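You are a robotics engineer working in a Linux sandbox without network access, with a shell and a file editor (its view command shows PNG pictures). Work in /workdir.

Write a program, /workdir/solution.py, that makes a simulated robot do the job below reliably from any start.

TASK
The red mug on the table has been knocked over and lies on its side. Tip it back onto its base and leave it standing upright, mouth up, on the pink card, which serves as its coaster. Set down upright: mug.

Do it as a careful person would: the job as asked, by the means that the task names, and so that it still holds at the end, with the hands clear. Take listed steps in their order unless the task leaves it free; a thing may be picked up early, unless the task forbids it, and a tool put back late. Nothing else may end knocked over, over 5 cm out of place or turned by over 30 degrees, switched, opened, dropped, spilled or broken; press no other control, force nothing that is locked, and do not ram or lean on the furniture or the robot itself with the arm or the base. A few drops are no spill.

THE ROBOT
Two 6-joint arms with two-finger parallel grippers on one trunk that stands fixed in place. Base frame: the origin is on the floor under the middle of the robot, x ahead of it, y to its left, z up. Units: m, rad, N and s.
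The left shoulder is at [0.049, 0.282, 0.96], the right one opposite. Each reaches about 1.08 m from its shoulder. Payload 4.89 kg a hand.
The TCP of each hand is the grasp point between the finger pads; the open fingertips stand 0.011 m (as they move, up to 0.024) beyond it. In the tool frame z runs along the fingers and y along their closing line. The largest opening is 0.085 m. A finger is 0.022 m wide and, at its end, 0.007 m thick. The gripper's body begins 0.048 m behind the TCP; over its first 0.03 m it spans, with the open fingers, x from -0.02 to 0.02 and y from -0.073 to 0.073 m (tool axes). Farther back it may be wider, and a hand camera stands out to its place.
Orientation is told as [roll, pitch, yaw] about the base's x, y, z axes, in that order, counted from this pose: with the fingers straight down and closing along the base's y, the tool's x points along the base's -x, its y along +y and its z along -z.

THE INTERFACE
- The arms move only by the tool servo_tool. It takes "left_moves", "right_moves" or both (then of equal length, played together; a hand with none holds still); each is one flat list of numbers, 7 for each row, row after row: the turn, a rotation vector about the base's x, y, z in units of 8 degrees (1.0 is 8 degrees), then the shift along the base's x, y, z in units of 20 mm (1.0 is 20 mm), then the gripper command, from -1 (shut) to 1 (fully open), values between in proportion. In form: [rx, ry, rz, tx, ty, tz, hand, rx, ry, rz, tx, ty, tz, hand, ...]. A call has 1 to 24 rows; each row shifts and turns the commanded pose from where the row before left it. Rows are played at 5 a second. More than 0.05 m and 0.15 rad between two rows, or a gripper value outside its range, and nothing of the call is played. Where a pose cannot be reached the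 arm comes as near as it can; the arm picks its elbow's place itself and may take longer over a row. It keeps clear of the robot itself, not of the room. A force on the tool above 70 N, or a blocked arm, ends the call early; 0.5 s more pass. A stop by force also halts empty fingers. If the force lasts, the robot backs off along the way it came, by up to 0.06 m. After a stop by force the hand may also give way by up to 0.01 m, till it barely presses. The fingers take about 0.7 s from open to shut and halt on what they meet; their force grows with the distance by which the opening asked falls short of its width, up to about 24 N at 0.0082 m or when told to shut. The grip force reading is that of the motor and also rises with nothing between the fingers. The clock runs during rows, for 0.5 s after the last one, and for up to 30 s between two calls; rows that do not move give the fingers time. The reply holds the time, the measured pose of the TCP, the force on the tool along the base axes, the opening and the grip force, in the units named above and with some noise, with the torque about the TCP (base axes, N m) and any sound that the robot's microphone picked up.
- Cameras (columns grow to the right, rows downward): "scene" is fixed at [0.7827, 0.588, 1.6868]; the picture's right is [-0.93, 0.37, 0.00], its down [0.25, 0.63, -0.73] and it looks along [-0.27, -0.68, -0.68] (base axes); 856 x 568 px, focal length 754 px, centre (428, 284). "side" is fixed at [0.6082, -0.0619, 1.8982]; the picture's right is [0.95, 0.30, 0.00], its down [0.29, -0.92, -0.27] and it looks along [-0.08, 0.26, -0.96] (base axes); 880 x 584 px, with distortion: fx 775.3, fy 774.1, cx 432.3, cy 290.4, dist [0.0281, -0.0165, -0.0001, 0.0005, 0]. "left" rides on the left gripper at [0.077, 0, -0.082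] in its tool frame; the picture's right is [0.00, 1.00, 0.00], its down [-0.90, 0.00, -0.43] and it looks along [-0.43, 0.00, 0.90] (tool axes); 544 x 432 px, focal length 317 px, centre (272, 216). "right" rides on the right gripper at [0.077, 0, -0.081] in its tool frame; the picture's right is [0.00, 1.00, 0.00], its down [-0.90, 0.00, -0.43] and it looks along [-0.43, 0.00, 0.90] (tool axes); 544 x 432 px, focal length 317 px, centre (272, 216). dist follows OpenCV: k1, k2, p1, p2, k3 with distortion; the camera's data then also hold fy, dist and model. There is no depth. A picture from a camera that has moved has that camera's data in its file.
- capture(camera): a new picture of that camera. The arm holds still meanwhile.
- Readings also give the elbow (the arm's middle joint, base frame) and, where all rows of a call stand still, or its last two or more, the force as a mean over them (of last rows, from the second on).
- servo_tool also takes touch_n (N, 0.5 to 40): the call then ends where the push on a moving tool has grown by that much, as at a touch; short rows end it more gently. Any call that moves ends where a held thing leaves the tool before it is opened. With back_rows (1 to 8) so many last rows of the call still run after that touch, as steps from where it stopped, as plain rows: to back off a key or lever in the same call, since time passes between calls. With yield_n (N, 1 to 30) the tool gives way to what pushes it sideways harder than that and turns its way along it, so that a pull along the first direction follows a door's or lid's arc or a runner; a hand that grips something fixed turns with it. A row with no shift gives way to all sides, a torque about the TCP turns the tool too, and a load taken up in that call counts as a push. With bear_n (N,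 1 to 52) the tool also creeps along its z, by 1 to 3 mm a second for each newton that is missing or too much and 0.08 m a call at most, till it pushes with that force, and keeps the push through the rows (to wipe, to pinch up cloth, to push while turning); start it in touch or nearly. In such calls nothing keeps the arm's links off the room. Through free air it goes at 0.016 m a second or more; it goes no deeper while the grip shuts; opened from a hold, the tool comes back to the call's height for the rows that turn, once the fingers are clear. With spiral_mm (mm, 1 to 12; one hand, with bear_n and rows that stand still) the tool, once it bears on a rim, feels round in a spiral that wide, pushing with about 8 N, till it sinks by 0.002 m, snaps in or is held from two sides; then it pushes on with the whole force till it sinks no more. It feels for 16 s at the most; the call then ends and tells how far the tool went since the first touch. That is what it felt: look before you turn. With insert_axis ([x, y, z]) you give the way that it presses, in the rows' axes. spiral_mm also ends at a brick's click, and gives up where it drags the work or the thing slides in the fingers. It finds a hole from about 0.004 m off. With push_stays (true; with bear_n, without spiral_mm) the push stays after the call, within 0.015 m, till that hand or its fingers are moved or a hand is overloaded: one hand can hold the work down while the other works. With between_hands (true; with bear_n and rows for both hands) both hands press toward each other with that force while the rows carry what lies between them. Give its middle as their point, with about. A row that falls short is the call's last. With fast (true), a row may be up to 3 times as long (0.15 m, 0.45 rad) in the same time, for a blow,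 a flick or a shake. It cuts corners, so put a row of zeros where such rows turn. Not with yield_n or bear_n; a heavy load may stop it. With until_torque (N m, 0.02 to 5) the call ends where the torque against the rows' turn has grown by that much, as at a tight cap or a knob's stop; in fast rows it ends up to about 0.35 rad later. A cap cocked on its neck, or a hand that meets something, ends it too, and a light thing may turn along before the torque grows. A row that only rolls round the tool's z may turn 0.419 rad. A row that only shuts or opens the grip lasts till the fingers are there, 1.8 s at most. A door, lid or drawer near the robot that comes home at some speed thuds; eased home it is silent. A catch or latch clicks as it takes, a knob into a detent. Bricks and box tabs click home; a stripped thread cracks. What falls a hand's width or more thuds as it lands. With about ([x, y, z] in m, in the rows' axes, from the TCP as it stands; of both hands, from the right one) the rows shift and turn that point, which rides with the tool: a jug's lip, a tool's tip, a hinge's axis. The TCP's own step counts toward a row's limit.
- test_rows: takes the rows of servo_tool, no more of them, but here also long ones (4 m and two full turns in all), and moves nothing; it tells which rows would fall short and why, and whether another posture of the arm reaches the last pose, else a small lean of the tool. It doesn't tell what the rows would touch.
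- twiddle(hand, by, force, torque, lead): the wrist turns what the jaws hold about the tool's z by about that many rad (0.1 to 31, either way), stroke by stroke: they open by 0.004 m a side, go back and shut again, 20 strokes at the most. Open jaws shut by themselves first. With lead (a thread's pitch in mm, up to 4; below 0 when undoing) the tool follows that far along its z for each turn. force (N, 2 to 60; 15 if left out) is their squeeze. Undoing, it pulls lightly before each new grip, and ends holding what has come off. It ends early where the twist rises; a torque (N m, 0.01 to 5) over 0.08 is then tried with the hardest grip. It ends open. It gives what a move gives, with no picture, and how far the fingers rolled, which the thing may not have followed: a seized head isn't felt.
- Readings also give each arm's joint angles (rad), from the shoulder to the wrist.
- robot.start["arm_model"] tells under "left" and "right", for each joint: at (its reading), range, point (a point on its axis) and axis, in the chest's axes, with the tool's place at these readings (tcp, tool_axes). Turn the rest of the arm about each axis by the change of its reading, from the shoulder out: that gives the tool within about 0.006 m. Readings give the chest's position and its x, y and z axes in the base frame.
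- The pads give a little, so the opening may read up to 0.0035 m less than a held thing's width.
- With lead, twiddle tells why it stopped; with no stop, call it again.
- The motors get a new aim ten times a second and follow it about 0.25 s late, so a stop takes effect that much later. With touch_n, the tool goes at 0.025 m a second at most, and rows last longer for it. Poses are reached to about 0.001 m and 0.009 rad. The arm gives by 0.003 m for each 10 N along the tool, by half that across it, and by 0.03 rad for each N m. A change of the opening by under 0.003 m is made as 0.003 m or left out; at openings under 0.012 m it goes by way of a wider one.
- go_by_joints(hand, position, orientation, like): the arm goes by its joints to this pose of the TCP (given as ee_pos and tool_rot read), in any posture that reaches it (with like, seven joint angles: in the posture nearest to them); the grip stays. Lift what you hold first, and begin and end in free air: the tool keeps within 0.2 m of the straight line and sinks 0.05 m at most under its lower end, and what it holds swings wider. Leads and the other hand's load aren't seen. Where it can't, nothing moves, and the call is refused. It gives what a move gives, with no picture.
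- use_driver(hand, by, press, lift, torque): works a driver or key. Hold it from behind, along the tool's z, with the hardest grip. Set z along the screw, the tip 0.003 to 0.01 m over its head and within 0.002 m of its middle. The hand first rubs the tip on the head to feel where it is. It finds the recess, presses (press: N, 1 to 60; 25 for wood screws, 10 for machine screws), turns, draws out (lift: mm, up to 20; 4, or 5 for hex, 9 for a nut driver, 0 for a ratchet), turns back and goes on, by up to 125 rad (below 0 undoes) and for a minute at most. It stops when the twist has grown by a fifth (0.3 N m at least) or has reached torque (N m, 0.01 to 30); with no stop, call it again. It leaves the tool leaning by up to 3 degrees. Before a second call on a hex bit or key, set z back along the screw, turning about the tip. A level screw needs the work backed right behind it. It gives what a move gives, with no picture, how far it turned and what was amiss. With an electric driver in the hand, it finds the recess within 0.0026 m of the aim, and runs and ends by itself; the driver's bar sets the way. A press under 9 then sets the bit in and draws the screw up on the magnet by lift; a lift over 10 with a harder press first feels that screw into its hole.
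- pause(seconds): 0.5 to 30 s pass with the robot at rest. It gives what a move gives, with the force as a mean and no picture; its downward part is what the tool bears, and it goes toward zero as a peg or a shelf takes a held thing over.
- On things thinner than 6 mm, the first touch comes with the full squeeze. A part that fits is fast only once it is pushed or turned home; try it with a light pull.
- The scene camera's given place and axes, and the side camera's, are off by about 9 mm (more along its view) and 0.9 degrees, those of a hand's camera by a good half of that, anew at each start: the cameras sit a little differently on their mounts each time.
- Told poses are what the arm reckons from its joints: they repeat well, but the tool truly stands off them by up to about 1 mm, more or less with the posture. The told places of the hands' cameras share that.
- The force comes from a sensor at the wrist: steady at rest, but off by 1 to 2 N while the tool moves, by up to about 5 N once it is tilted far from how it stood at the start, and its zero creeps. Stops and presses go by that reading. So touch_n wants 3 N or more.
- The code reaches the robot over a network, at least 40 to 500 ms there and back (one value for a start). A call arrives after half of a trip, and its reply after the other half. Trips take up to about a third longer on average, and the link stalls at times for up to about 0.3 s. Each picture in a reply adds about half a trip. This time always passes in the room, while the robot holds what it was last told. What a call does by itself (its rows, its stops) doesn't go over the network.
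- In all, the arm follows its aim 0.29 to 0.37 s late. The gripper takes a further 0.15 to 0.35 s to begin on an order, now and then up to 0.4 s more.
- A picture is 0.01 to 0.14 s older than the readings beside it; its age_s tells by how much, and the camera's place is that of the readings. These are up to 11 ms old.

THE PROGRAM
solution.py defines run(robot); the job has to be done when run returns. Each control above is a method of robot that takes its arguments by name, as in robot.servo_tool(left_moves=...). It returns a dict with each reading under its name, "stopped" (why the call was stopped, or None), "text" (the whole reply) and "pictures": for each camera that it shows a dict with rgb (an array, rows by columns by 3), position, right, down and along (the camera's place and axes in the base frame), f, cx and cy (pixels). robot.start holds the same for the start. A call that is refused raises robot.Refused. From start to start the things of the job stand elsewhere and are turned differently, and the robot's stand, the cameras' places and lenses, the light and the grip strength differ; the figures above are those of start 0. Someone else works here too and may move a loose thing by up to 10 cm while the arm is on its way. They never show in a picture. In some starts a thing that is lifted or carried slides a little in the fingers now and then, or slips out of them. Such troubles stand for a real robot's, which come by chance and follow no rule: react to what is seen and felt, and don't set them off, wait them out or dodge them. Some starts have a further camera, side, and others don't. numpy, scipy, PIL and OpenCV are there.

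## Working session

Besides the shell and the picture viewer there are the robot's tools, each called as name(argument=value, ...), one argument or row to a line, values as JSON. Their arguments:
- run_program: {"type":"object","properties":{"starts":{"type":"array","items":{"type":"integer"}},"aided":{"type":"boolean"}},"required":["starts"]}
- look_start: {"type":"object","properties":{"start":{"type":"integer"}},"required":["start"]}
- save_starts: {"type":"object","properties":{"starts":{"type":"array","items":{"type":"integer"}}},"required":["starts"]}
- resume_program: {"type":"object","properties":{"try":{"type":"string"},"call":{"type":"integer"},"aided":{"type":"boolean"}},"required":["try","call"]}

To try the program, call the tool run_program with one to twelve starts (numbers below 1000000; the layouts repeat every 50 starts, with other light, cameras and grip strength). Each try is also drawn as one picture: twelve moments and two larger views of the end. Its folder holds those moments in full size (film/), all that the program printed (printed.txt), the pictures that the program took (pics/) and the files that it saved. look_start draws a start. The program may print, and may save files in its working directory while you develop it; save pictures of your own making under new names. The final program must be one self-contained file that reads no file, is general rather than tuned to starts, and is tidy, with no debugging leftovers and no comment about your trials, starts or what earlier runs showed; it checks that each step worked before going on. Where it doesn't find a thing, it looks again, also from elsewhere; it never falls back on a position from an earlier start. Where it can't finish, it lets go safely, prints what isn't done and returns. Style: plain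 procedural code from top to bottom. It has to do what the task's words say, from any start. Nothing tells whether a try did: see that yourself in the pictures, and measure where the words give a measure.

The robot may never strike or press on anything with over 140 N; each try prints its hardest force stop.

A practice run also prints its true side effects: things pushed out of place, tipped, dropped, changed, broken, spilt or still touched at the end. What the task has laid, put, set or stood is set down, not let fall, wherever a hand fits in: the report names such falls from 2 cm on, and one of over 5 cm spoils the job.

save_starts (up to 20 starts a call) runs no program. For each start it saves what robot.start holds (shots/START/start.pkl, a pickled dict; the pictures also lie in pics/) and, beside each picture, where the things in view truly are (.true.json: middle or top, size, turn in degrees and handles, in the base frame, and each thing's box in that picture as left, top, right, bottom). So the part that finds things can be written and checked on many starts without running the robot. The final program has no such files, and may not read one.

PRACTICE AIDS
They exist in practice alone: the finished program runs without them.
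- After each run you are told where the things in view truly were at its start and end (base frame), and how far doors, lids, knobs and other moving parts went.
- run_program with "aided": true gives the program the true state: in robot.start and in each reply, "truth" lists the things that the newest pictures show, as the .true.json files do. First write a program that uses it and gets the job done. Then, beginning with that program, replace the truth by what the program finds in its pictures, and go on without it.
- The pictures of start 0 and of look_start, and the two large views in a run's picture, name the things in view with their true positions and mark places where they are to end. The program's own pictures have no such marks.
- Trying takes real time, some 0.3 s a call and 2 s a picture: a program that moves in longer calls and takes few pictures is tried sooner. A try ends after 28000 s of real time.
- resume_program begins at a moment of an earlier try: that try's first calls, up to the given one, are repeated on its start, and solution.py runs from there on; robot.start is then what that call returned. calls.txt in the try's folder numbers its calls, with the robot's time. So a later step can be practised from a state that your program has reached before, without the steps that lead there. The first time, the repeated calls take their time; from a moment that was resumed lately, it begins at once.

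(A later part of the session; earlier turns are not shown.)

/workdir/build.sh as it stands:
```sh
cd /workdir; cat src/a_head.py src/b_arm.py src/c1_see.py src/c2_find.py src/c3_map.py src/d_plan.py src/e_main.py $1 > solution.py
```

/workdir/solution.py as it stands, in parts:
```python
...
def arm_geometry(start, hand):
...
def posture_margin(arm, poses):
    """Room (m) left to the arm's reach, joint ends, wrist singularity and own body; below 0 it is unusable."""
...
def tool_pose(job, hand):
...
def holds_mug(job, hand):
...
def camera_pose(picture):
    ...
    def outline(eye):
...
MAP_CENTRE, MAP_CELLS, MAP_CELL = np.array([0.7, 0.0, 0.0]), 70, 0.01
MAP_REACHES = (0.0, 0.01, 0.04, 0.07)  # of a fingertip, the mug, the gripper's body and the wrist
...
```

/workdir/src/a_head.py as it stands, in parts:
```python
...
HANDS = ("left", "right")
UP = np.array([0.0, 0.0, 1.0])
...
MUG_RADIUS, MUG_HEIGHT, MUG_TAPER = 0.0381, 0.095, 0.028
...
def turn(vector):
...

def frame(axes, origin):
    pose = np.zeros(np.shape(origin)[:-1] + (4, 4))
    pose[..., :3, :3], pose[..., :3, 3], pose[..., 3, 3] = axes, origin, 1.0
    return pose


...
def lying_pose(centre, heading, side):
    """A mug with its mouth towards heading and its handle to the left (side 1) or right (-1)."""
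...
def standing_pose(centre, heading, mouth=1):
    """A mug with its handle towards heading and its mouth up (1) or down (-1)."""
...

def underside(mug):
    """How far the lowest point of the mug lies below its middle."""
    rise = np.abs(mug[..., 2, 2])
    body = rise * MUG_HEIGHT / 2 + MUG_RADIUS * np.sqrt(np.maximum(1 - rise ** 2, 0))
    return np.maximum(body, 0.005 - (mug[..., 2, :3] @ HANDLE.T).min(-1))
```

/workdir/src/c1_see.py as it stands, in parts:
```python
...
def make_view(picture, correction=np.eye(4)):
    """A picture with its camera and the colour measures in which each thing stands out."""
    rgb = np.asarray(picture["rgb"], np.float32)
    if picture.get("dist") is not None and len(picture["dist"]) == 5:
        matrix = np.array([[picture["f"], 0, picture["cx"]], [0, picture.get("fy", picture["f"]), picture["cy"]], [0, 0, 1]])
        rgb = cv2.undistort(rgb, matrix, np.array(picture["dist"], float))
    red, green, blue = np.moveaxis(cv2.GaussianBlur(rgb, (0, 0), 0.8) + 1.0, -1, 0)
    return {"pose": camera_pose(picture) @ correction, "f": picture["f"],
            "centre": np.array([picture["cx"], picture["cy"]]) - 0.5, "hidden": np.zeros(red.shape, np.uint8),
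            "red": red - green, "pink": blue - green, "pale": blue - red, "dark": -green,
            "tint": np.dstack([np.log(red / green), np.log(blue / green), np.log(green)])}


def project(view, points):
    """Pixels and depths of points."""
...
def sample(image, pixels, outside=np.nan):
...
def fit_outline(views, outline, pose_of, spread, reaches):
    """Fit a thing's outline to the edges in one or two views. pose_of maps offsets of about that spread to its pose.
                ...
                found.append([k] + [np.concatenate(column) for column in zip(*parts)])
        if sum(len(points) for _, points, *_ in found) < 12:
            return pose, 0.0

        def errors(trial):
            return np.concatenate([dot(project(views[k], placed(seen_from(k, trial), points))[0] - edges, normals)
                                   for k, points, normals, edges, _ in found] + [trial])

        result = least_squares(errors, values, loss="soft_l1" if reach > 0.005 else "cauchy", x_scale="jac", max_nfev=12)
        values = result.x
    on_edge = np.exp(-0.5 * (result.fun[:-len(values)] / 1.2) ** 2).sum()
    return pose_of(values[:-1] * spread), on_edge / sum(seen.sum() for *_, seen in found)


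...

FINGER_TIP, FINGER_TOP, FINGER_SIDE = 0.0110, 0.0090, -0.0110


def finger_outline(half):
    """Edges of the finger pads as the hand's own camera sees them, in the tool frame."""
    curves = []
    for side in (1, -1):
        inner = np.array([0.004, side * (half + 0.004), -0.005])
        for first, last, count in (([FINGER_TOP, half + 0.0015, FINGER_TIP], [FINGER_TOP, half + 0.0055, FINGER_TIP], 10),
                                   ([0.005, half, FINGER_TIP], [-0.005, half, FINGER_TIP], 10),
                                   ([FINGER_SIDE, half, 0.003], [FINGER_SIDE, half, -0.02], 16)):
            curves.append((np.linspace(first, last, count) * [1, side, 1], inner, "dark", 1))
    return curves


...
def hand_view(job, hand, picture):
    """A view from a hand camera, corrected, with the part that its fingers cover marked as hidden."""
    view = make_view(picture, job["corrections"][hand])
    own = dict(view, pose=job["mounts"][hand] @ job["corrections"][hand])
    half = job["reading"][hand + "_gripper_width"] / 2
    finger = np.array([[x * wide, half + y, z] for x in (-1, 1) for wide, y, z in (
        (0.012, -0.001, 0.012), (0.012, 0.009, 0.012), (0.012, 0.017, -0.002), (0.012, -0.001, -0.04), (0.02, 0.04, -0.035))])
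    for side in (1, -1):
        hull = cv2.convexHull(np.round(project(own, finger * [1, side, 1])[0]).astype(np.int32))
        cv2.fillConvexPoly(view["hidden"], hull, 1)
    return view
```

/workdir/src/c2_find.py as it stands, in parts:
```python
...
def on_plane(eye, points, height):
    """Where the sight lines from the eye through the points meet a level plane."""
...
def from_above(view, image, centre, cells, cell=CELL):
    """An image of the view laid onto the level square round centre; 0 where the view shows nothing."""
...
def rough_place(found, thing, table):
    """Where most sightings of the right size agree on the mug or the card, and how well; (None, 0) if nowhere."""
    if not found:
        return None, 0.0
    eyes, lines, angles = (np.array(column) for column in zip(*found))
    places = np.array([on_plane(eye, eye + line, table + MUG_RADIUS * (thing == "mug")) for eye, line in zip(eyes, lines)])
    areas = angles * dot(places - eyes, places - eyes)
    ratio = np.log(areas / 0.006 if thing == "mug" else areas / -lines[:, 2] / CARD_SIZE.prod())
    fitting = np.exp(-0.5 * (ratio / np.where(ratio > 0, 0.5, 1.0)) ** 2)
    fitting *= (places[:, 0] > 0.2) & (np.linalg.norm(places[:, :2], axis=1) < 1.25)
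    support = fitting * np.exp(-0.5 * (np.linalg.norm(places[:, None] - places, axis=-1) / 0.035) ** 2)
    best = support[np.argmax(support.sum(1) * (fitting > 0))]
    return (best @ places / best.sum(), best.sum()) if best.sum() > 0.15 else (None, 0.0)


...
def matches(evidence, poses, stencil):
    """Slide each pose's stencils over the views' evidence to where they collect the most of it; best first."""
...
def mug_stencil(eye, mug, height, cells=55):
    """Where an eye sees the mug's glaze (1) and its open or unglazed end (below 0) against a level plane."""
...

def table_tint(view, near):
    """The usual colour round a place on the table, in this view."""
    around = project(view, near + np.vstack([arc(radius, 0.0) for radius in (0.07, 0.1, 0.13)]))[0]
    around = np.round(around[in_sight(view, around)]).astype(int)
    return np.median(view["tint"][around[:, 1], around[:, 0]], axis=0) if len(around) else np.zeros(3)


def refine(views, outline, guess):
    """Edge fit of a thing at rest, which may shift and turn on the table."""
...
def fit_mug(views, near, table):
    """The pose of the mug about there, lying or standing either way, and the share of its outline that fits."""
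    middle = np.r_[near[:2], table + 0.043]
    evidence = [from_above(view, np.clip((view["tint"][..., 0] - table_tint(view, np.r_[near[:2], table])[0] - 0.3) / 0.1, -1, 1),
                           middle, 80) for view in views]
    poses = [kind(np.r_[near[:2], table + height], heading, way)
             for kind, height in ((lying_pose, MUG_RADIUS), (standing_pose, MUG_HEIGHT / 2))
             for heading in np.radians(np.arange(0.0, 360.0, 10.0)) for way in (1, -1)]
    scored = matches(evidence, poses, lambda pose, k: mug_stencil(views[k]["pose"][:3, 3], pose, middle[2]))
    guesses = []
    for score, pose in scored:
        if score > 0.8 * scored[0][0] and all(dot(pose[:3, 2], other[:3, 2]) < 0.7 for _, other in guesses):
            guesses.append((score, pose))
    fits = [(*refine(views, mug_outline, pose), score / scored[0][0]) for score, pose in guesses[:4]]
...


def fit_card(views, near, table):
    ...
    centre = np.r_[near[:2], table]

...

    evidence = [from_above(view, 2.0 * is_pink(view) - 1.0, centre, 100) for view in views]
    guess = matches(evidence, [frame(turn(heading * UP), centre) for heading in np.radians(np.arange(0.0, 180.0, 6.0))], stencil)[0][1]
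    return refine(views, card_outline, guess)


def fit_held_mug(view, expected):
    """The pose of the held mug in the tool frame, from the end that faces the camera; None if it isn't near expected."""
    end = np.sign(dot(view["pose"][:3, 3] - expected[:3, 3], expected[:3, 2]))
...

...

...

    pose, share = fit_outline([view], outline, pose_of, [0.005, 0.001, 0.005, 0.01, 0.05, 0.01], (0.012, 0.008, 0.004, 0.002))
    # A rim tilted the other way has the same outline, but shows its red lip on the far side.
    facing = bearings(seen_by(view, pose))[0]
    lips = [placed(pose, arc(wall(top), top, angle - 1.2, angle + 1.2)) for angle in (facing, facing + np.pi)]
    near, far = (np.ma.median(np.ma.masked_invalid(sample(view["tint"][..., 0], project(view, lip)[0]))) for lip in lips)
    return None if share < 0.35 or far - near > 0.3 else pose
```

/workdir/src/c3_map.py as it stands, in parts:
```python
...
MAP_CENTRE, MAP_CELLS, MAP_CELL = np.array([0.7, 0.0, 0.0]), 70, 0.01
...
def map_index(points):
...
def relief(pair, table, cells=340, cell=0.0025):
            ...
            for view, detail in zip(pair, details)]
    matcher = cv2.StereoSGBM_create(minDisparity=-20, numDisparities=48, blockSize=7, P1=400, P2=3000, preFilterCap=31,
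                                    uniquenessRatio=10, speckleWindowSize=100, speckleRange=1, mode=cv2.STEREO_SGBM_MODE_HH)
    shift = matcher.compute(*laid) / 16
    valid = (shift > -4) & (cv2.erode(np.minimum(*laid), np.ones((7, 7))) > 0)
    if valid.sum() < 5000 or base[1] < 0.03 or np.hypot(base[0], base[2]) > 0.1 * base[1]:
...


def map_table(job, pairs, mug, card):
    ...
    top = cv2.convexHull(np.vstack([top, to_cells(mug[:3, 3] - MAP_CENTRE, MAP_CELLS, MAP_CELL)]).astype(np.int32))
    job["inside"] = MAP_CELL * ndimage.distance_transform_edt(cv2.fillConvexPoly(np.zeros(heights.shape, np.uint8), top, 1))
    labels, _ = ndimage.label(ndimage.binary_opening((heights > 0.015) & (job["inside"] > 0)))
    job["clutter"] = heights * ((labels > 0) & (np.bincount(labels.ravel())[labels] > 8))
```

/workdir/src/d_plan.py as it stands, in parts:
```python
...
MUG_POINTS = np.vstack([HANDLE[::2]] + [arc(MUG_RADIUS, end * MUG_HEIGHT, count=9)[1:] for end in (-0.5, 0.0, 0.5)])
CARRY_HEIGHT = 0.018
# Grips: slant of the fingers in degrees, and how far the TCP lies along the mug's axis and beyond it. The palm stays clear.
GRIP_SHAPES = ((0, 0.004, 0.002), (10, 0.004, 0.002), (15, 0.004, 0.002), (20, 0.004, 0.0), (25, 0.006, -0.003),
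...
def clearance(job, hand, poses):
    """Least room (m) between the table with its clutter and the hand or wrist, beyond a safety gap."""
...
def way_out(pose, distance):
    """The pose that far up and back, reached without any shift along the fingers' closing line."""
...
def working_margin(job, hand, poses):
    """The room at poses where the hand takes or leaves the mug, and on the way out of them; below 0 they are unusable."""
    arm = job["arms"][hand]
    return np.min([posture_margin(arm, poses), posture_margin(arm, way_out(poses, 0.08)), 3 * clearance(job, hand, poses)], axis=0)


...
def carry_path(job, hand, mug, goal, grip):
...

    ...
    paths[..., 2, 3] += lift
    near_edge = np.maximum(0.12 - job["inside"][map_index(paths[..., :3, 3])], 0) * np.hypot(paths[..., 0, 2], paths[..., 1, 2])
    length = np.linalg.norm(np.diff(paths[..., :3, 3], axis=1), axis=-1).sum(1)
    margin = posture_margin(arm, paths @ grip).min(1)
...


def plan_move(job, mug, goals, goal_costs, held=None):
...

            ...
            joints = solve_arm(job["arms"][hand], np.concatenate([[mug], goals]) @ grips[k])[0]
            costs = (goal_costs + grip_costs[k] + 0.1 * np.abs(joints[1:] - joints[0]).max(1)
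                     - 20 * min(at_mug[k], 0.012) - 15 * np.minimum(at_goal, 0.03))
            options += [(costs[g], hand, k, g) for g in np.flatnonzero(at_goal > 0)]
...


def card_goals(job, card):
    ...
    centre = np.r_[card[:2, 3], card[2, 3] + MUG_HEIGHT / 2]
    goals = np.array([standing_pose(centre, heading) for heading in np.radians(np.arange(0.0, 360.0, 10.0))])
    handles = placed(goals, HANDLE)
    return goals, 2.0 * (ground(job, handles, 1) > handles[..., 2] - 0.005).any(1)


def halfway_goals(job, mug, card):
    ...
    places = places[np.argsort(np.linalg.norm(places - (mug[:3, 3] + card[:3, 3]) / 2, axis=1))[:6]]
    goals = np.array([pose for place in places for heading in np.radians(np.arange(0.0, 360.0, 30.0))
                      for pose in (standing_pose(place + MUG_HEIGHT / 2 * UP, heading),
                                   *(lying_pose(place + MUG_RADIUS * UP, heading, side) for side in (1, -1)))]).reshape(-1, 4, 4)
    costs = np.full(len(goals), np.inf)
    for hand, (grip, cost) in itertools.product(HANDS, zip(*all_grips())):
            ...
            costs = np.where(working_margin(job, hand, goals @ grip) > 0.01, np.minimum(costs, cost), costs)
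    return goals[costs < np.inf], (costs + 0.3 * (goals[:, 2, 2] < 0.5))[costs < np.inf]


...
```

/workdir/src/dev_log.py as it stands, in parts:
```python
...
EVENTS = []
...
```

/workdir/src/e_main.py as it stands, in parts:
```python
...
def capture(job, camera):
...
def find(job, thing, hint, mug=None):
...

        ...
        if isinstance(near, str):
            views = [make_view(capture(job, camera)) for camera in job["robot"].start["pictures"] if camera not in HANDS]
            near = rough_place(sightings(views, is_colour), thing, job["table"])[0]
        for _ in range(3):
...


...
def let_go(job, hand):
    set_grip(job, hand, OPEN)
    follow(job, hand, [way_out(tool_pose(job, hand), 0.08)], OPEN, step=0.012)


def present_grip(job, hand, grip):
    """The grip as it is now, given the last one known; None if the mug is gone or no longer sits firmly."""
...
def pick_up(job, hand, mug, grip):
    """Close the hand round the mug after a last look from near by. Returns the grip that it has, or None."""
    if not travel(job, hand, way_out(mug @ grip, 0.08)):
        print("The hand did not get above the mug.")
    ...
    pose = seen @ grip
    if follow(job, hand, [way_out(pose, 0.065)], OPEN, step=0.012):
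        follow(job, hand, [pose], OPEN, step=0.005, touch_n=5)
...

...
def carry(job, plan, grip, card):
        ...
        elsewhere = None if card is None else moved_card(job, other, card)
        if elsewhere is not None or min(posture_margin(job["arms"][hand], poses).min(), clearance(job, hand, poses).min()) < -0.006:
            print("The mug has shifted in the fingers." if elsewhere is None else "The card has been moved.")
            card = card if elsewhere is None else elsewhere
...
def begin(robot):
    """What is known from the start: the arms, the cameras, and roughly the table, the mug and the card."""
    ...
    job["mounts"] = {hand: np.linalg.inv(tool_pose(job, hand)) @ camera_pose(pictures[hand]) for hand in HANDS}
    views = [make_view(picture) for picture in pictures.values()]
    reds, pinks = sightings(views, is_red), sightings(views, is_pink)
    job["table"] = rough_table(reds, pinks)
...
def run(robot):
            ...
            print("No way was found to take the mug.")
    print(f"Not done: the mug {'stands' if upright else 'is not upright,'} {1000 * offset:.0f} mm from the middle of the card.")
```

```bash
cd /workdir && cp solution.py /tmp/before_tidy.py && python - <<'EOF'
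def sub(f,a,b):
    f='src/'+f; s=open(f).read(); assert s.count(a)==1,(f,a,s.count(a)); open(f,'w').write(s.replace(a,b))
f='d_plan.py'
sub(f,"# Grips: slant of the fingers in degrees, and how far the TCP lies along the mug's axis and beyond it. The palm stays clear.",
      "# Grips that keep the palm clear: slant of the fingers (degrees), how far the TCP lies along and beyond the mug's axis.")
sub(f,'''    """The room at poses where the hand takes or leaves the mug, and on the way out of them; below 0 they are unusable."""
    arm = job["arms"][hand]
    return np.min([posture_margin(arm, poses), posture_margin(arm, way_out(poses, 0.08)), 3 * clearance(job, hand, poses)], axis=0)
''','''    """The room where the hand takes or leaves the mug, and on its way out; below 0 the pose is unusable."""
    there, outside = (posture_margin(job["arms"][hand], way_out(poses, distance)) for distance in (0.0, APPROACH))
    return np.min([there, outside, 3 * clearance(job, hand, poses)], axis=0)
''')
sub(f,"CARRY_HEIGHT = 0.018\n","CARRY_HEIGHT = 0.018  # of the mug's underside, so that it falls no farther if it slips\nAPPROACH = 0.08  # the straight stretch on which the open hand comes to the mug and leaves it\n")
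sub(f,'''    near_edge = np.maximum(0.12 - job["inside"][map_index(paths[..., :3, 3])], 0) * np.hypot(paths[..., 0, 2], paths[..., 1, 2])
''','''    tilt = np.hypot(paths[..., 0, 2], paths[..., 1, 2])
    near_edge = tilt * np.maximum(0.12 - job["inside"][map_index(paths[..., :3, 3])], 0)
''')
sub(f,'''    goals = np.array([pose for place in places for heading in np.radians(np.arange(0.0, 360.0, 30.0))
                      for pose in (standing_pose(place + MUG_HEIGHT / 2 * UP, heading),
                                   *(lying_pose(place + MUG_RADIUS * UP, heading, side) for side in (1, -1)))]).reshape(-1, 4, 4)
''','''    goals = np.array([pose for place in places for pose in resting_poses(place, 30.0) if pose[2, 2] > -0.5])
''')
sub(f,"    return goals[costs < np.inf], (costs + 0.3 * (goals[:, 2, 2] < 0.5))[costs < np.inf]",
      "    goals, costs = goals[costs < np.inf], costs[costs < np.inf]\n    return goals, costs + [0.3 * (goal[2, 2] < 0.5) for goal in goals]")
sub(f,"for heading in np.radians(np.arange(0.0, 360.0, 10.0))])\n    handles","for heading in headings(10.0)])\n    handles")
f='a_head.py'
sub(f,'''def frame(axes, origin):''','''def headings(step, span=360.0):
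    return np.radians(np.arange(0.0, span, step))


def frame(axes, origin):''')
sub(f,'''def underside(mug):''','''def resting_poses(place, step):
    """All ways in which the mug can rest at a place on the table, with headings step degrees apart."""
    return [kind(place + height * UP, heading, way)
            for kind, height in ((lying_pose, MUG_RADIUS), (standing_pose, MUG_HEIGHT / 2))
            for heading in headings(step) for way in (1, -1)]


def underside(mug):''')
f='e_main.py'
sub(f,'''            views = [make_view(capture(job, camera)) for camera in job["robot"].start["pictures"] if camera not in HANDS]
''','''            views = [make_view(capture(job, camera)) for camera in job["fixed cameras"]]
''')
sub(f,'''        if elsewhere is not None or min(posture_margin(job["arms"][hand], poses).min(), clearance(job, hand, poses).min()) < -0.006:
''','''        room = np.minimum(posture_margin(job["arms"][hand], poses), clearance(job, hand, poses)).min()
        if elsewhere is not None or room < -0.006:
''')
sub(f,'''    print(f"Not done: the mug {'stands' if upright else 'is not upright,'} {1000 * offset:.0f} mm from the middle of the card.")''',
'''    state = "stands upright" if upright else "is not upright and is"
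    print(f"Not done: the mug {state} {1000 * offset:.0f} mm from the middle of the card.")
''')
sub(f,'''    views = [make_view(picture) for picture in pictures.values()]
''','''    job["fixed cameras"] = [camera for camera in pictures if camera not in HANDS]
    views = [make_view(picture) for picture in pictures.values()]
''')
sub(f,"way_out(tool_pose(job, hand), 0.08)","way_out(tool_pose(job, hand), APPROACH)")
sub(f,"way_out(mug @ grip, 0.08)","way_out(mug @ grip, APPROACH)")
sub(f,"way_out(pose, 0.065)","way_out(pose, 0.8 * APPROACH)")
f='c1_see.py'
sub(f,'''        matrix = np.array([[picture["f"], 0, picture["cx"]], [0, picture.get("fy", picture["f"]), picture["cy"]], [0, 0, 1]])
''','''        fx, fy = picture["f"], picture.get("fy", picture["f"])
        matrix = np.array([[fx, 0, picture["cx"]], [0, fy, picture["cy"]], [0, 0, 1]])
''')
sub(f,'''        result = least_squares(errors, values, loss="soft_l1" if reach > 0.005 else "cauchy", x_scale="jac", max_nfev=12)
''','''        loss = "soft_l1" if reach > 0.005 else "cauchy"
        result = least_squares(errors, values, loss=loss, x_scale="jac", max_nfev=12)
''')
sub(f,'''FINGER_TIP, FINGER_TOP, FINGER_SIDE = 0.0110, 0.0090, -0.0110
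''','''# A finger in the tool frame, with y counted from its pad: its edges (from, to, points), and a hull round it.
FINGER_EDGES = (([0.009, 0.0015, 0.011], [0.009, 0.0055, 0.011], 10),
                ([0.005, 0.0, 0.011], [-0.005, 0.0, 0.011], 10),
                ([-0.011, 0.0, 0.003], [-0.011, 0.0, -0.02], 16))
FINGER_HULL = np.array([[x * side, y, z] for side in (-1, 1) for x, y, z in (
    (0.012, -0.001, 0.012), (0.012, 0.009, 0.012), (0.012, 0.017, -0.002), (0.012, -0.001, -0.04), (0.02, 0.04, -0.035))])
''')
sub(f,'''        for first, last, count in (([FINGER_TOP, half + 0.0015, FINGER_TIP], [FINGER_TOP, half + 0.0055, FINGER_TIP], 10),
                                   ([0.005, half, FINGER_TIP], [-0.005, half, FINGER_TIP], 10),
                                   ([FINGER_SIDE, half, 0.003], [FINGER_SIDE, half, -0.02], 16)):
            curves.append((np.linspace(first, last, count) * [1, side, 1], inner, "dark", 1))
''','''        for edge in FINGER_EDGES:
            curves.append(((np.linspace(*edge) + [0, half, 0]) * [1, side, 1], inner, "dark", 1))
''')
sub(f,'''    half = job["reading"][hand + "_gripper_width"] / 2
    finger = np.array([[x * wide, half + y, z] for x in (-1, 1) for wide, y, z in (
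        (0.012, -0.001, 0.012), (0.012, 0.009, 0.012), (0.012, 0.017, -0.002), (0.012, -0.001, -0.04), (0.02, 0.04, -0.035))])
''','''    finger = FINGER_HULL + [0, job["reading"][hand + "_gripper_width"] / 2, 0]
''')
sub(f,'''FINGER_HULL = np.array([[x * side, y, z] for side in (-1, 1) for x, y, z in (
    (0.012, -0.001, 0.012), (0.012, 0.009, 0.012), (0.012, 0.017, -0.002), (0.012, -0.001, -0.04), (0.02, 0.04, -0.035))])
''','''FINGER_HULL = np.array([[x * side, y, z] for side in (-1, 1)
                        for x, y, z in ((0.012, -0.001, 0.012), (0.012, 0.009, 0.012), (0.012, 0.017, -0.002),
                                        (0.012, -0.001, -0.04), (0.02, 0.04, -0.035))])
''')
f='c2_find.py'
sub(f,'''    places = np.array([on_plane(eye, eye + line, table + MUG_RADIUS * (thing == "mug")) for eye, line in zip(eyes, lines)])
''','''    height = table + MUG_RADIUS if thing == "mug" else table
    places = np.array([on_plane(eye, eye + line, height) for eye, line in zip(eyes, lines)])
''')
sub(f,'''    middle = np.r_[near[:2], table + 0.043]
    evidence = [from_above(view, np.clip((view["tint"][..., 0] - table_tint(view, np.r_[near[:2], table])[0] - 0.3) / 0.1, -1, 1),
                           middle, 80) for view in views]
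    poses = [kind(np.r_[near[:2], table + height], heading, way)
             for kind, height in ((lying_pose, MUG_RADIUS), (standing_pose, MUG_HEIGHT / 2))
             for heading in np.radians(np.arange(0.0, 360.0, 10.0)) for way in (1, -1)]
    scored = matches(evidence, poses, lambda pose, k: mug_stencil(views[k]["pose"][:3, 3], pose, middle[2]))
''','''    place, middle = np.r_[near[:2], table], np.r_[near[:2], table + 0.043]
    evidence = [from_above(view, redder_than_table(view, place), middle, 80) for view in views]
    scored = matches(evidence, resting_poses(place, 10.0),
                     lambda pose, k: mug_stencil(views[k]["pose"][:3, 3], pose, middle[2]))
''')
sub(f,'''def table_tint(view, near):
    """The usual colour round a place on the table, in this view."""
''','''def redder_than_table(view, near):
    """An image that is 1 where the view is much redder than the table round that place, and -1 where it is not."""
''')
sub(f,'''    return np.median(view["tint"][around[:, 1], around[:, 0]], axis=0) if len(around) else np.zeros(3)
''','''    usual = np.median(view["tint"][around[:, 1], around[:, 0], 0]) if len(around) else 0.0
    return np.clip((view["tint"][..., 0] - usual - 0.3) / 0.1, -1, 1)
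''')
sub(f,'''    guess = matches(evidence, [frame(turn(heading * UP), centre) for heading in np.radians(np.arange(0.0, 180.0, 6.0))], stencil)[0][1]
    return refine(views, card_outline, guess)
''','''    poses = [frame(turn(heading * UP), centre) for heading in headings(6.0, 180.0)]
    return refine(views, card_outline, matches(evidence, poses, stencil)[0][1])
''')
sub(f,'''"""The pose of the held mug in the tool frame, from the end that faces the camera; None if it isn't near expected."""''',
      '''"""The held mug's pose in the tool frame, from the end that faces the camera; None if it isn't near expected."""''')
sub(f,'''    pose, share = fit_outline([view], outline, pose_of, [0.005, 0.001, 0.005, 0.01, 0.05, 0.01], (0.012, 0.008, 0.004, 0.002))
''','''    spread = [0.005, 0.001, 0.005, 0.01, 0.05, 0.01]  # between the pads it can only slide and swing
    pose, share = fit_outline([view], outline, pose_of, spread, (0.012, 0.008, 0.004, 0.002))
''')
sub(f,'''    near, far = (np.ma.median(np.ma.masked_invalid(sample(view["tint"][..., 0], project(view, lip)[0]))) for lip in lips)
''','''    tints = [sample(view["tint"][..., 0], project(view, lip)[0]) for lip in lips]
    near, far = (np.ma.median(np.ma.masked_invalid(tint)) for tint in tints)
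''')
f='c3_map.py'
sub(f,'''    matcher = cv2.StereoSGBM_create(minDisparity=-20, numDisparities=48, blockSize=7, P1=400, P2=3000, preFilterCap=31,
                                    uniquenessRatio=10, speckleWindowSize=100, speckleRange=1, mode=cv2.STEREO_SGBM_MODE_HH)
''','''    matcher = cv2.StereoSGBM_create(minDisparity=-20, numDisparities=48, blockSize=7, P1=400, P2=3000,
                                    preFilterCap=31, uniquenessRatio=10, speckleWindowSize=100, speckleRange=1,
                                    mode=cv2.STEREO_SGBM_MODE_HH)
''')
sub(f,'''    job["inside"] = MAP_CELL * ndimage.distance_transform_edt(cv2.fillConvexPoly(np.zeros(heights.shape, np.uint8), top, 1))
''','''    top = cv2.fillConvexPoly(np.zeros(heights.shape, np.uint8), top, 1)
    job["inside"] = MAP_CELL * ndimage.distance_transform_edt(top)
''')
EOF
for f in src/[a-e]_*.py src/c[123]_*.py; do python - "$f" <<'EOF'
import sys
f=sys.argv[1]; s=open(f).read().strip('\n')+'\n'
open(f,'w').write(s if 'a_head' in f else '\n\n'+s)
EOF
done
bash build.sh; awk 'length>120 {print FNR": "$0}' solution.py; python -c "import solution"; wc -l solution.py; sed -n '/^# -* looking/,$p' solution.py
```

```text
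1032 solution.py
# ---------------------------------------------------------------- looking

SEARCH_PLACES = ((0.5, 0.0), (0.85, 0.0), (0.7, 0.35), (0.7, -0.35))


def travel(job, hand, goal):
    """Bring the empty hand to a pose, keeping it well over the table except straight above both ends."""
    safe = job["table"] + 0.2
    first, last = (shifted(pose, UP * max(safe - pose[2, 3], 0)) for pose in (tool_pose(job, hand), goal))
    poses = joint_line(job["arms"][hand], first, last)
    poses[:, 2, 3] = np.maximum(poses[:, 2, 3], safe)
    poses[:, 2, 3] += np.clip(0.03 - clearance(job, hand, poses), 0, 0.1)
    return follow(job, hand, [*poses, goal], OPEN)


def capture(job, camera):
    return job["robot"].capture(camera=camera)["pictures"][camera]


def look_at(job, target):
    """Point both hand cameras at a place from either side. Each gives two views, the nearer one first."""
    over = np.array([np.clip(target[0] - 0.12, 0.33, 0.7), np.clip(target[1], -0.25, 0.25), job["table"] + 0.4])
    eyes = {hand: over + [0, 0.2 * job["arms"][hand]["side"], 0] for hand in HANDS}
    in_the_way = [np.linalg.norm(eyes[other] - tool_pose(job, hand)[:3, 3]) for hand, other in (HANDS, HANDS[::-1])]
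    pairs = []
    for hand in HANDS if in_the_way[0] < in_the_way[1] else HANDS[::-1]:
        pose = viewing_pose(job, hand, eyes[hand], target)
        travel(job, hand, shifted(pose, [0, 0.06 * job["arms"][hand]["side"], 0]))
        outer = capture(job, hand)
        follow(job, hand, [pose], OPEN)
        pictures = [capture(job, hand), outer]
        if job["calibrated"][hand] < 0.8:
            correction, share = calibrate(job, hand, [job["robot"].start["pictures"][hand], *pictures])
            if share > job["calibrated"][hand]:
                job["corrections"][hand], job["calibrated"][hand] = correction, share
        pairs.append([hand_view(job, hand, picture) for picture in pictures])
    return pairs


def find(job, thing, hint, mug=None):
    """Find the mug or the card: at the hint, else where the fixed cameras show it, else all over the table.

    Returns its pose, or None, and the pairs of views that showed it."""
    is_colour, fit, height = (is_red, fit_mug, underside) if thing == "mug" else (is_pink, fit_card, lambda pose: 0.002)
    for near in (hint, "fixed", *(np.r_[place, job["table"]] for place in SEARCH_PLACES)):
        if isinstance(near, str):
            views = [make_view(capture(job, camera)) for camera in job["fixed cameras"]]
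            near = rough_place(sightings(views, is_colour), thing, job["table"])[0]
        for _ in range(3):
            if near is None:
                break
            pairs = look_at(job, near)
            views = [pair[0] if mug is None else without_mug(pair[0], mug, 0.005) for pair in pairs]
            spot = rough_place(sightings(views, is_colour), thing, job["table"])[0]
            places = [near] if spot is None or np.linalg.norm((spot - near)[:2]) < 0.03 else [near, spot]
            pose, share = max((fit(views, place, job["table"]) for place in places), key=lambda found: found[1])
            if share > 0.55 and np.linalg.norm((pose[:3, 3] - near)[:2]) < 0.1:
                job["table"] = pose[2, 3] - height(pose)
                return pose, pairs
            near = pose[:3, 3] if share > 0.55 else places[1] if len(places) > 1 else None
    return None, []


def moved_card(job, hand, card):
    """The card's new pose if the hand's camera clearly shows it somewhere else, or None."""
    pose, share = fit_card([hand_view(job, hand, capture(job, hand))], card[:3, 3], card[2, 3])
    if share > 0.7 and np.linalg.norm((pose - card)[:2, 3]) > 0.018:
        eye = (tool_pose(job, hand) @ job["mounts"][hand])[:3, 3]
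        return frame(pose[:3, :3], on_plane(eye, pose[:3, 3], card[2, 3]))
    return None


# ---------------------------------------------------------------- handling the mug

def let_go(job, hand):
    set_grip(job, hand, OPEN)
    follow(job, hand, [way_out(tool_pose(job, hand), APPROACH)], OPEN, step=0.012)


def present_grip(job, hand, grip):
    """The grip as it is now, given the last one known; None if the mug is gone or no longer sits firmly."""
    if not holds_mug(job, hand):
        return None
    view = dict(make_view(capture(job, hand)), pose=job["mounts"][hand] @ job["corrections"][hand])
    held = fit_held_mug(view, np.linalg.inv(grip))
    if held is None:
        return None
    grip = np.linalg.inv(held)
    short_of_axis = -dot(grip[:2, 3], unit(grip[:2, 2]))
    return grip if short_of_axis < 0.009 and abs(grip[2, 3]) < 0.04 else None


def pick_up(job, hand, mug, grip):
    """Close the hand round the mug after a last look from near by. Returns the grip that it has, or None."""
    if not travel(job, hand, way_out(mug @ grip, APPROACH)):
        print("The hand did not get above the mug.")
        return None
    seen, share = refine([hand_view(job, hand, capture(job, hand))], mug_outline, mug)
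    spin, shift = difference(mug, seen)
    if share < 0.4 or np.linalg.norm(shift) > 0.02 or np.linalg.norm(spin) > 0.2:
        print("The mug is no longer where it was.")
        return None
    pose = seen @ grip
    if follow(job, hand, [way_out(pose, 0.8 * APPROACH)], OPEN, step=0.012):
        follow(job, hand, [pose], OPEN, step=0.005, touch_n=5)
    if np.linalg.norm((tool_pose(job, hand) - pose)[:3, 3]) < 0.006:
        set_grip(job, hand, HOLD)
        grip = present_grip(job, hand, np.linalg.inv(seen) @ tool_pose(job, hand))
        if grip is not None:
            return grip
    print("The fingers did not get round the mug.")
    let_go(job, hand)
    return None


def set_down(job, hand, expected):
    """Lower what the hand holds until it rests on something, feeling again if that is above the pose expected."""
    poses = np.array([shifted(tool_pose(job, hand), -depth * UP) for depth in np.arange(0.0, 0.1, 0.002)])
    room = clearance(job, hand, poses)
    lowest = poses[room > min(room[0], 0) - 0.009][-1]
    for _ in range(3):
        if job["reading"][hand + "_grasp_force"] < 5:
            return
        follow(job, hand, [lowest], HOLD, step=0.003, touch_n=4)
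        if job["reading"]["stopped"] and (expected is None or tool_pose(job, hand)[2, 3] < expected[2, 3] + 0.005):
            return
    print("The mug is as low as the hand can take it.")


def carry(job, plan, grip, card):
    """Take the held mug along its path, checking after each stretch how it sits and, if given, where the card is.

    Returns the tool pose that sets the mug on its goal, or None if it has to be put down before."""
    hand, other = plan["hand"], HANDS[plan["hand"] == "left"]
    path, count = plan["path"], 1
    for _ in range(40):
        arrived = follow(job, hand, path[:count] @ grip, HOLD, step=0.025, angle=0.1)
        grip = present_grip(job, hand, grip) if arrived else None
        if grip is None:
            print("The mug slipped." if arrived or not holds_mug(job, hand) else "The arm was held up.")
            return None
        path = path[count:]
        poses = np.concatenate([path, [plan["goal"]]]) @ grip
        elsewhere = None if card is None else moved_card(job, other, card)
        room = np.minimum(posture_margin(job["arms"][hand], poses), clearance(job, hand, poses)).min()
        if elsewhere is not None or room < -0.006:
            print("The mug has shifted in the fingers." if elsewhere is None else "The card has been moved.")
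            card = card if elsewhere is None else elsewhere
            goals = (plan["goal"][None], 0.0) if card is None else card_goals(job, card)
            plan = plan_move(job, tool_pose(job, hand) @ np.linalg.inv(grip), *goals, held=(hand, grip))
            if plan is None:
                return None
            path = plan["path"]
        if not len(path):
            return plan["goal"] @ grip
        spins, shifts = difference(np.concatenate([[tool_pose(job, hand) @ np.linalg.inv(grip)], path[:-1]]), path)
        effort = np.cumsum(np.maximum(np.linalg.norm(shifts, axis=1) / 0.09, np.linalg.norm(spins, axis=1) / 0.5))
        count = max(np.searchsorted(effort, 1.001 * effort[-1] / np.ceil(effort[-1] + 1e-6)), 1)
    return None


def move_mug(job, plan, mug, card):
    """Pick the mug up and set it down on the plan's goal or, if it slips, where it is. Returns about where that is."""
    hand, other = plan["hand"], HANDS[plan["hand"] == "left"]
    eye = np.array([0.45, 0.42 * job["arms"][other]["side"], job["table"] + 0.43])
    travel(job, other, viewing_pose(job, other, eye, card[:3, 3]))
    grip = pick_up(job, hand, mug, plan["grip"])
    if grip is None:
        return mug[:3, 3]
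    pose = carry(job, plan, grip, card if plan["to_card"] else None)
    if pose is not None:
        follow(job, hand, [shifted(pose, 0.01 * UP)], HOLD, step=0.008)
    set_down(job, hand, pose)
    place = tool_pose(job, hand)[:3, 3]
    let_go(job, hand)
    return place


# ---------------------------------------------------------------- the job

def begin(robot):
    """What is known from the start: the arms, the cameras, and roughly the table, the mug and the card."""
    job = {"robot": robot, "reading": robot.start, "arms": {hand: arm_geometry(robot.start, hand) for hand in HANDS},
           "corrections": {hand: np.eye(4) for hand in HANDS}, "calibrated": {hand: 0.4 for hand in HANDS},
           "heights": np.zeros((len(MAP_REACHES), 2 * MAP_CELLS + 1, 2 * MAP_CELLS + 1))}
    pictures = robot.start["pictures"]
    job["mounts"] = {hand: np.linalg.inv(tool_pose(job, hand)) @ camera_pose(pictures[hand]) for hand in HANDS}
    job["fixed cameras"] = [camera for camera in pictures if camera not in HANDS]
    views = [make_view(picture) for picture in pictures.values()]
    reds, pinks = sightings(views, is_red), sightings(views, is_pink)
    job["table"] = rough_table(reds, pinks)
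    return job, rough_place(reds, "mug", job["table"])[0], rough_place(pinks, "card", job["table"])[0]


def run(robot):
    job, mug_hint, card_hint = begin(robot)
    for attempts_left in range(12, -1, -1):
        mug, mug_pairs = find(job, "mug", mug_hint)
        card, card_pairs = find(job, "card", card_hint, mug)
        if mug is None or card is None:
            print(f"Not done: the {'mug' if mug is None else 'card'} was not found on the table.")
            return
        mug_hint, card_hint = mug[:3, 3], card[:3, 3]
        upright, offset = mug[2, 2] > 0.9, np.linalg.norm((mug - card)[:2, 3])
        if upright and offset < 0.01:
            print(f"Done: the mug stands upright on the card, {1000 * offset:.0f} mm from its middle.")
            return
        if not attempts_left:
            break
        map_table(job, mug_pairs + card_pairs, mug, card)
        plan = make_plan(job, mug, card)
        if plan:
            mug_hint = move_mug(job, plan, mug, card)
        else:
            print("No way was found to take the mug.")
    state = "stands upright" if upright else "is not upright and is"
    print(f"Not done: the mug {state} {1000 * offset:.0f} mm from the middle of the card.")
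```

```bash
cd /workdir && python - <<'EOF'
def sub(f,a,b):
    f='src/'+f; s=open(f).read(); assert s.count(a)==1,(f,a,s.count(a)); open(f,'w').write(s.replace(a,b))
f='d_plan.py'
sub(f,'''            costs = (goal_costs + grip_costs[k] + 0.1 * np.abs(joints[1:] - joints[0]).max(1)
''','''            misses = sum(hand == other and np.allclose(grip, grips[k]) for other, grip in job["misses"])
            costs = (goal_costs + grip_costs[k] + 0.3 * misses + 0.1 * np.abs(joints[1:] - joints[0]).max(1)
''')
f='e_main.py'
sub(f,'''    if grip is None:
        return mug[:3, 3]
''','''    if grip is None:
        job["misses"].append((hand, plan["grip"]))
        return mug[:3, 3]
''')
sub(f,'''        grip = present_grip(job, hand, grip) if arrived else None
        if grip is None:
            print("The mug slipped." if arrived or not holds_mug(job, hand) else "The arm was held up.")
            return None
''','''        if not arrived and holds_mug(job, hand):
            print("The arm was held up.")
            job["misses"].append((hand, plan["grip"]))
            return None
        grip = present_grip(job, hand, grip)
        if grip is None:
            print("The mug slipped.")
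            return None
''')
sub(f,'''    job = {"robot": robot, "reading": robot.start, "arms": {hand: arm_geometry(robot.start, hand) for hand in HANDS},
           "corrections": {hand: np.eye(4) for hand in HANDS}, "calibrated": {hand: 0.4 for hand in HANDS},
           "heights": np.zeros((len(MAP_REACHES), 2 * MAP_CELLS + 1, 2 * MAP_CELLS + 1))}
    pictures = robot.start["pictures"]
    job["mounts"] = {hand: np.linalg.inv(tool_pose(job, hand)) @ camera_pose(pictures[hand]) for hand in HANDS}
    job["fixed cameras"] = [camera for camera in pictures if camera not in HANDS]
''','''    pictures = robot.start["pictures"]
    job = {"robot": robot,
           "reading": robot.start,  # the newest reply with readings
           "arms": {hand: arm_geometry(robot.start, hand) for hand in HANDS},
           "fixed cameras": [camera for camera in pictures if camera not in HANDS],
           "corrections": {hand: np.eye(4) for hand in HANDS},  # of the hand cameras' given poses
           "calibrated": {hand: 0.4 for hand in HANDS},  # the fit that a new correction has to beat
           "heights": np.zeros((len(MAP_REACHES), 2 * MAP_CELLS + 1, 2 * MAP_CELLS + 1)),
           "misses": []}  # hands and grips that did not get to the mug or its goal
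    job["mounts"] = {hand: np.linalg.inv(tool_pose(job, hand)) @ camera_pose(pictures[hand]) for hand in HANDS}
''')
sub(f,"for attempts_left in range(12, -1, -1):","for attempts_left in range(ATTEMPTS, -1, -1):")
sub(f,"def begin(robot):","ATTEMPTS = 12\nON_CARD = 0.01  # how far the mug's axis may be from the middle of the card\n\n\ndef begin(robot):")
sub(f,"offset < 0.01:","offset < ON_CARD:")
sub(f,'''        for _ in range(3):
            if near is None:
                break
''','''        for _ in range(3):
            if near is None:
                break
''')
f='dev_log.py'
sub(f,"def run(robot):",'''_refine = refine
def refine(views, outline, guess):
    out = _refine(views, outline, guess)
    EVENTS.append(('refine', outline.__name__, len(views), out[1], out[0]))
    return out
def run(robot):''')
EOF
bash build.sh src/dev_log.py; awk 'length>120 {print FNR": "$0}' solution.py | head -3; python -c "import solution"
```

```text
1058:             EVENTS.append((name, {k: v for k, v in kw.items() if 'moves' not in k}, [k for k in kw if 'moves' in k], {k: v for k, v in r.items() if k != 'pictures'}))
```

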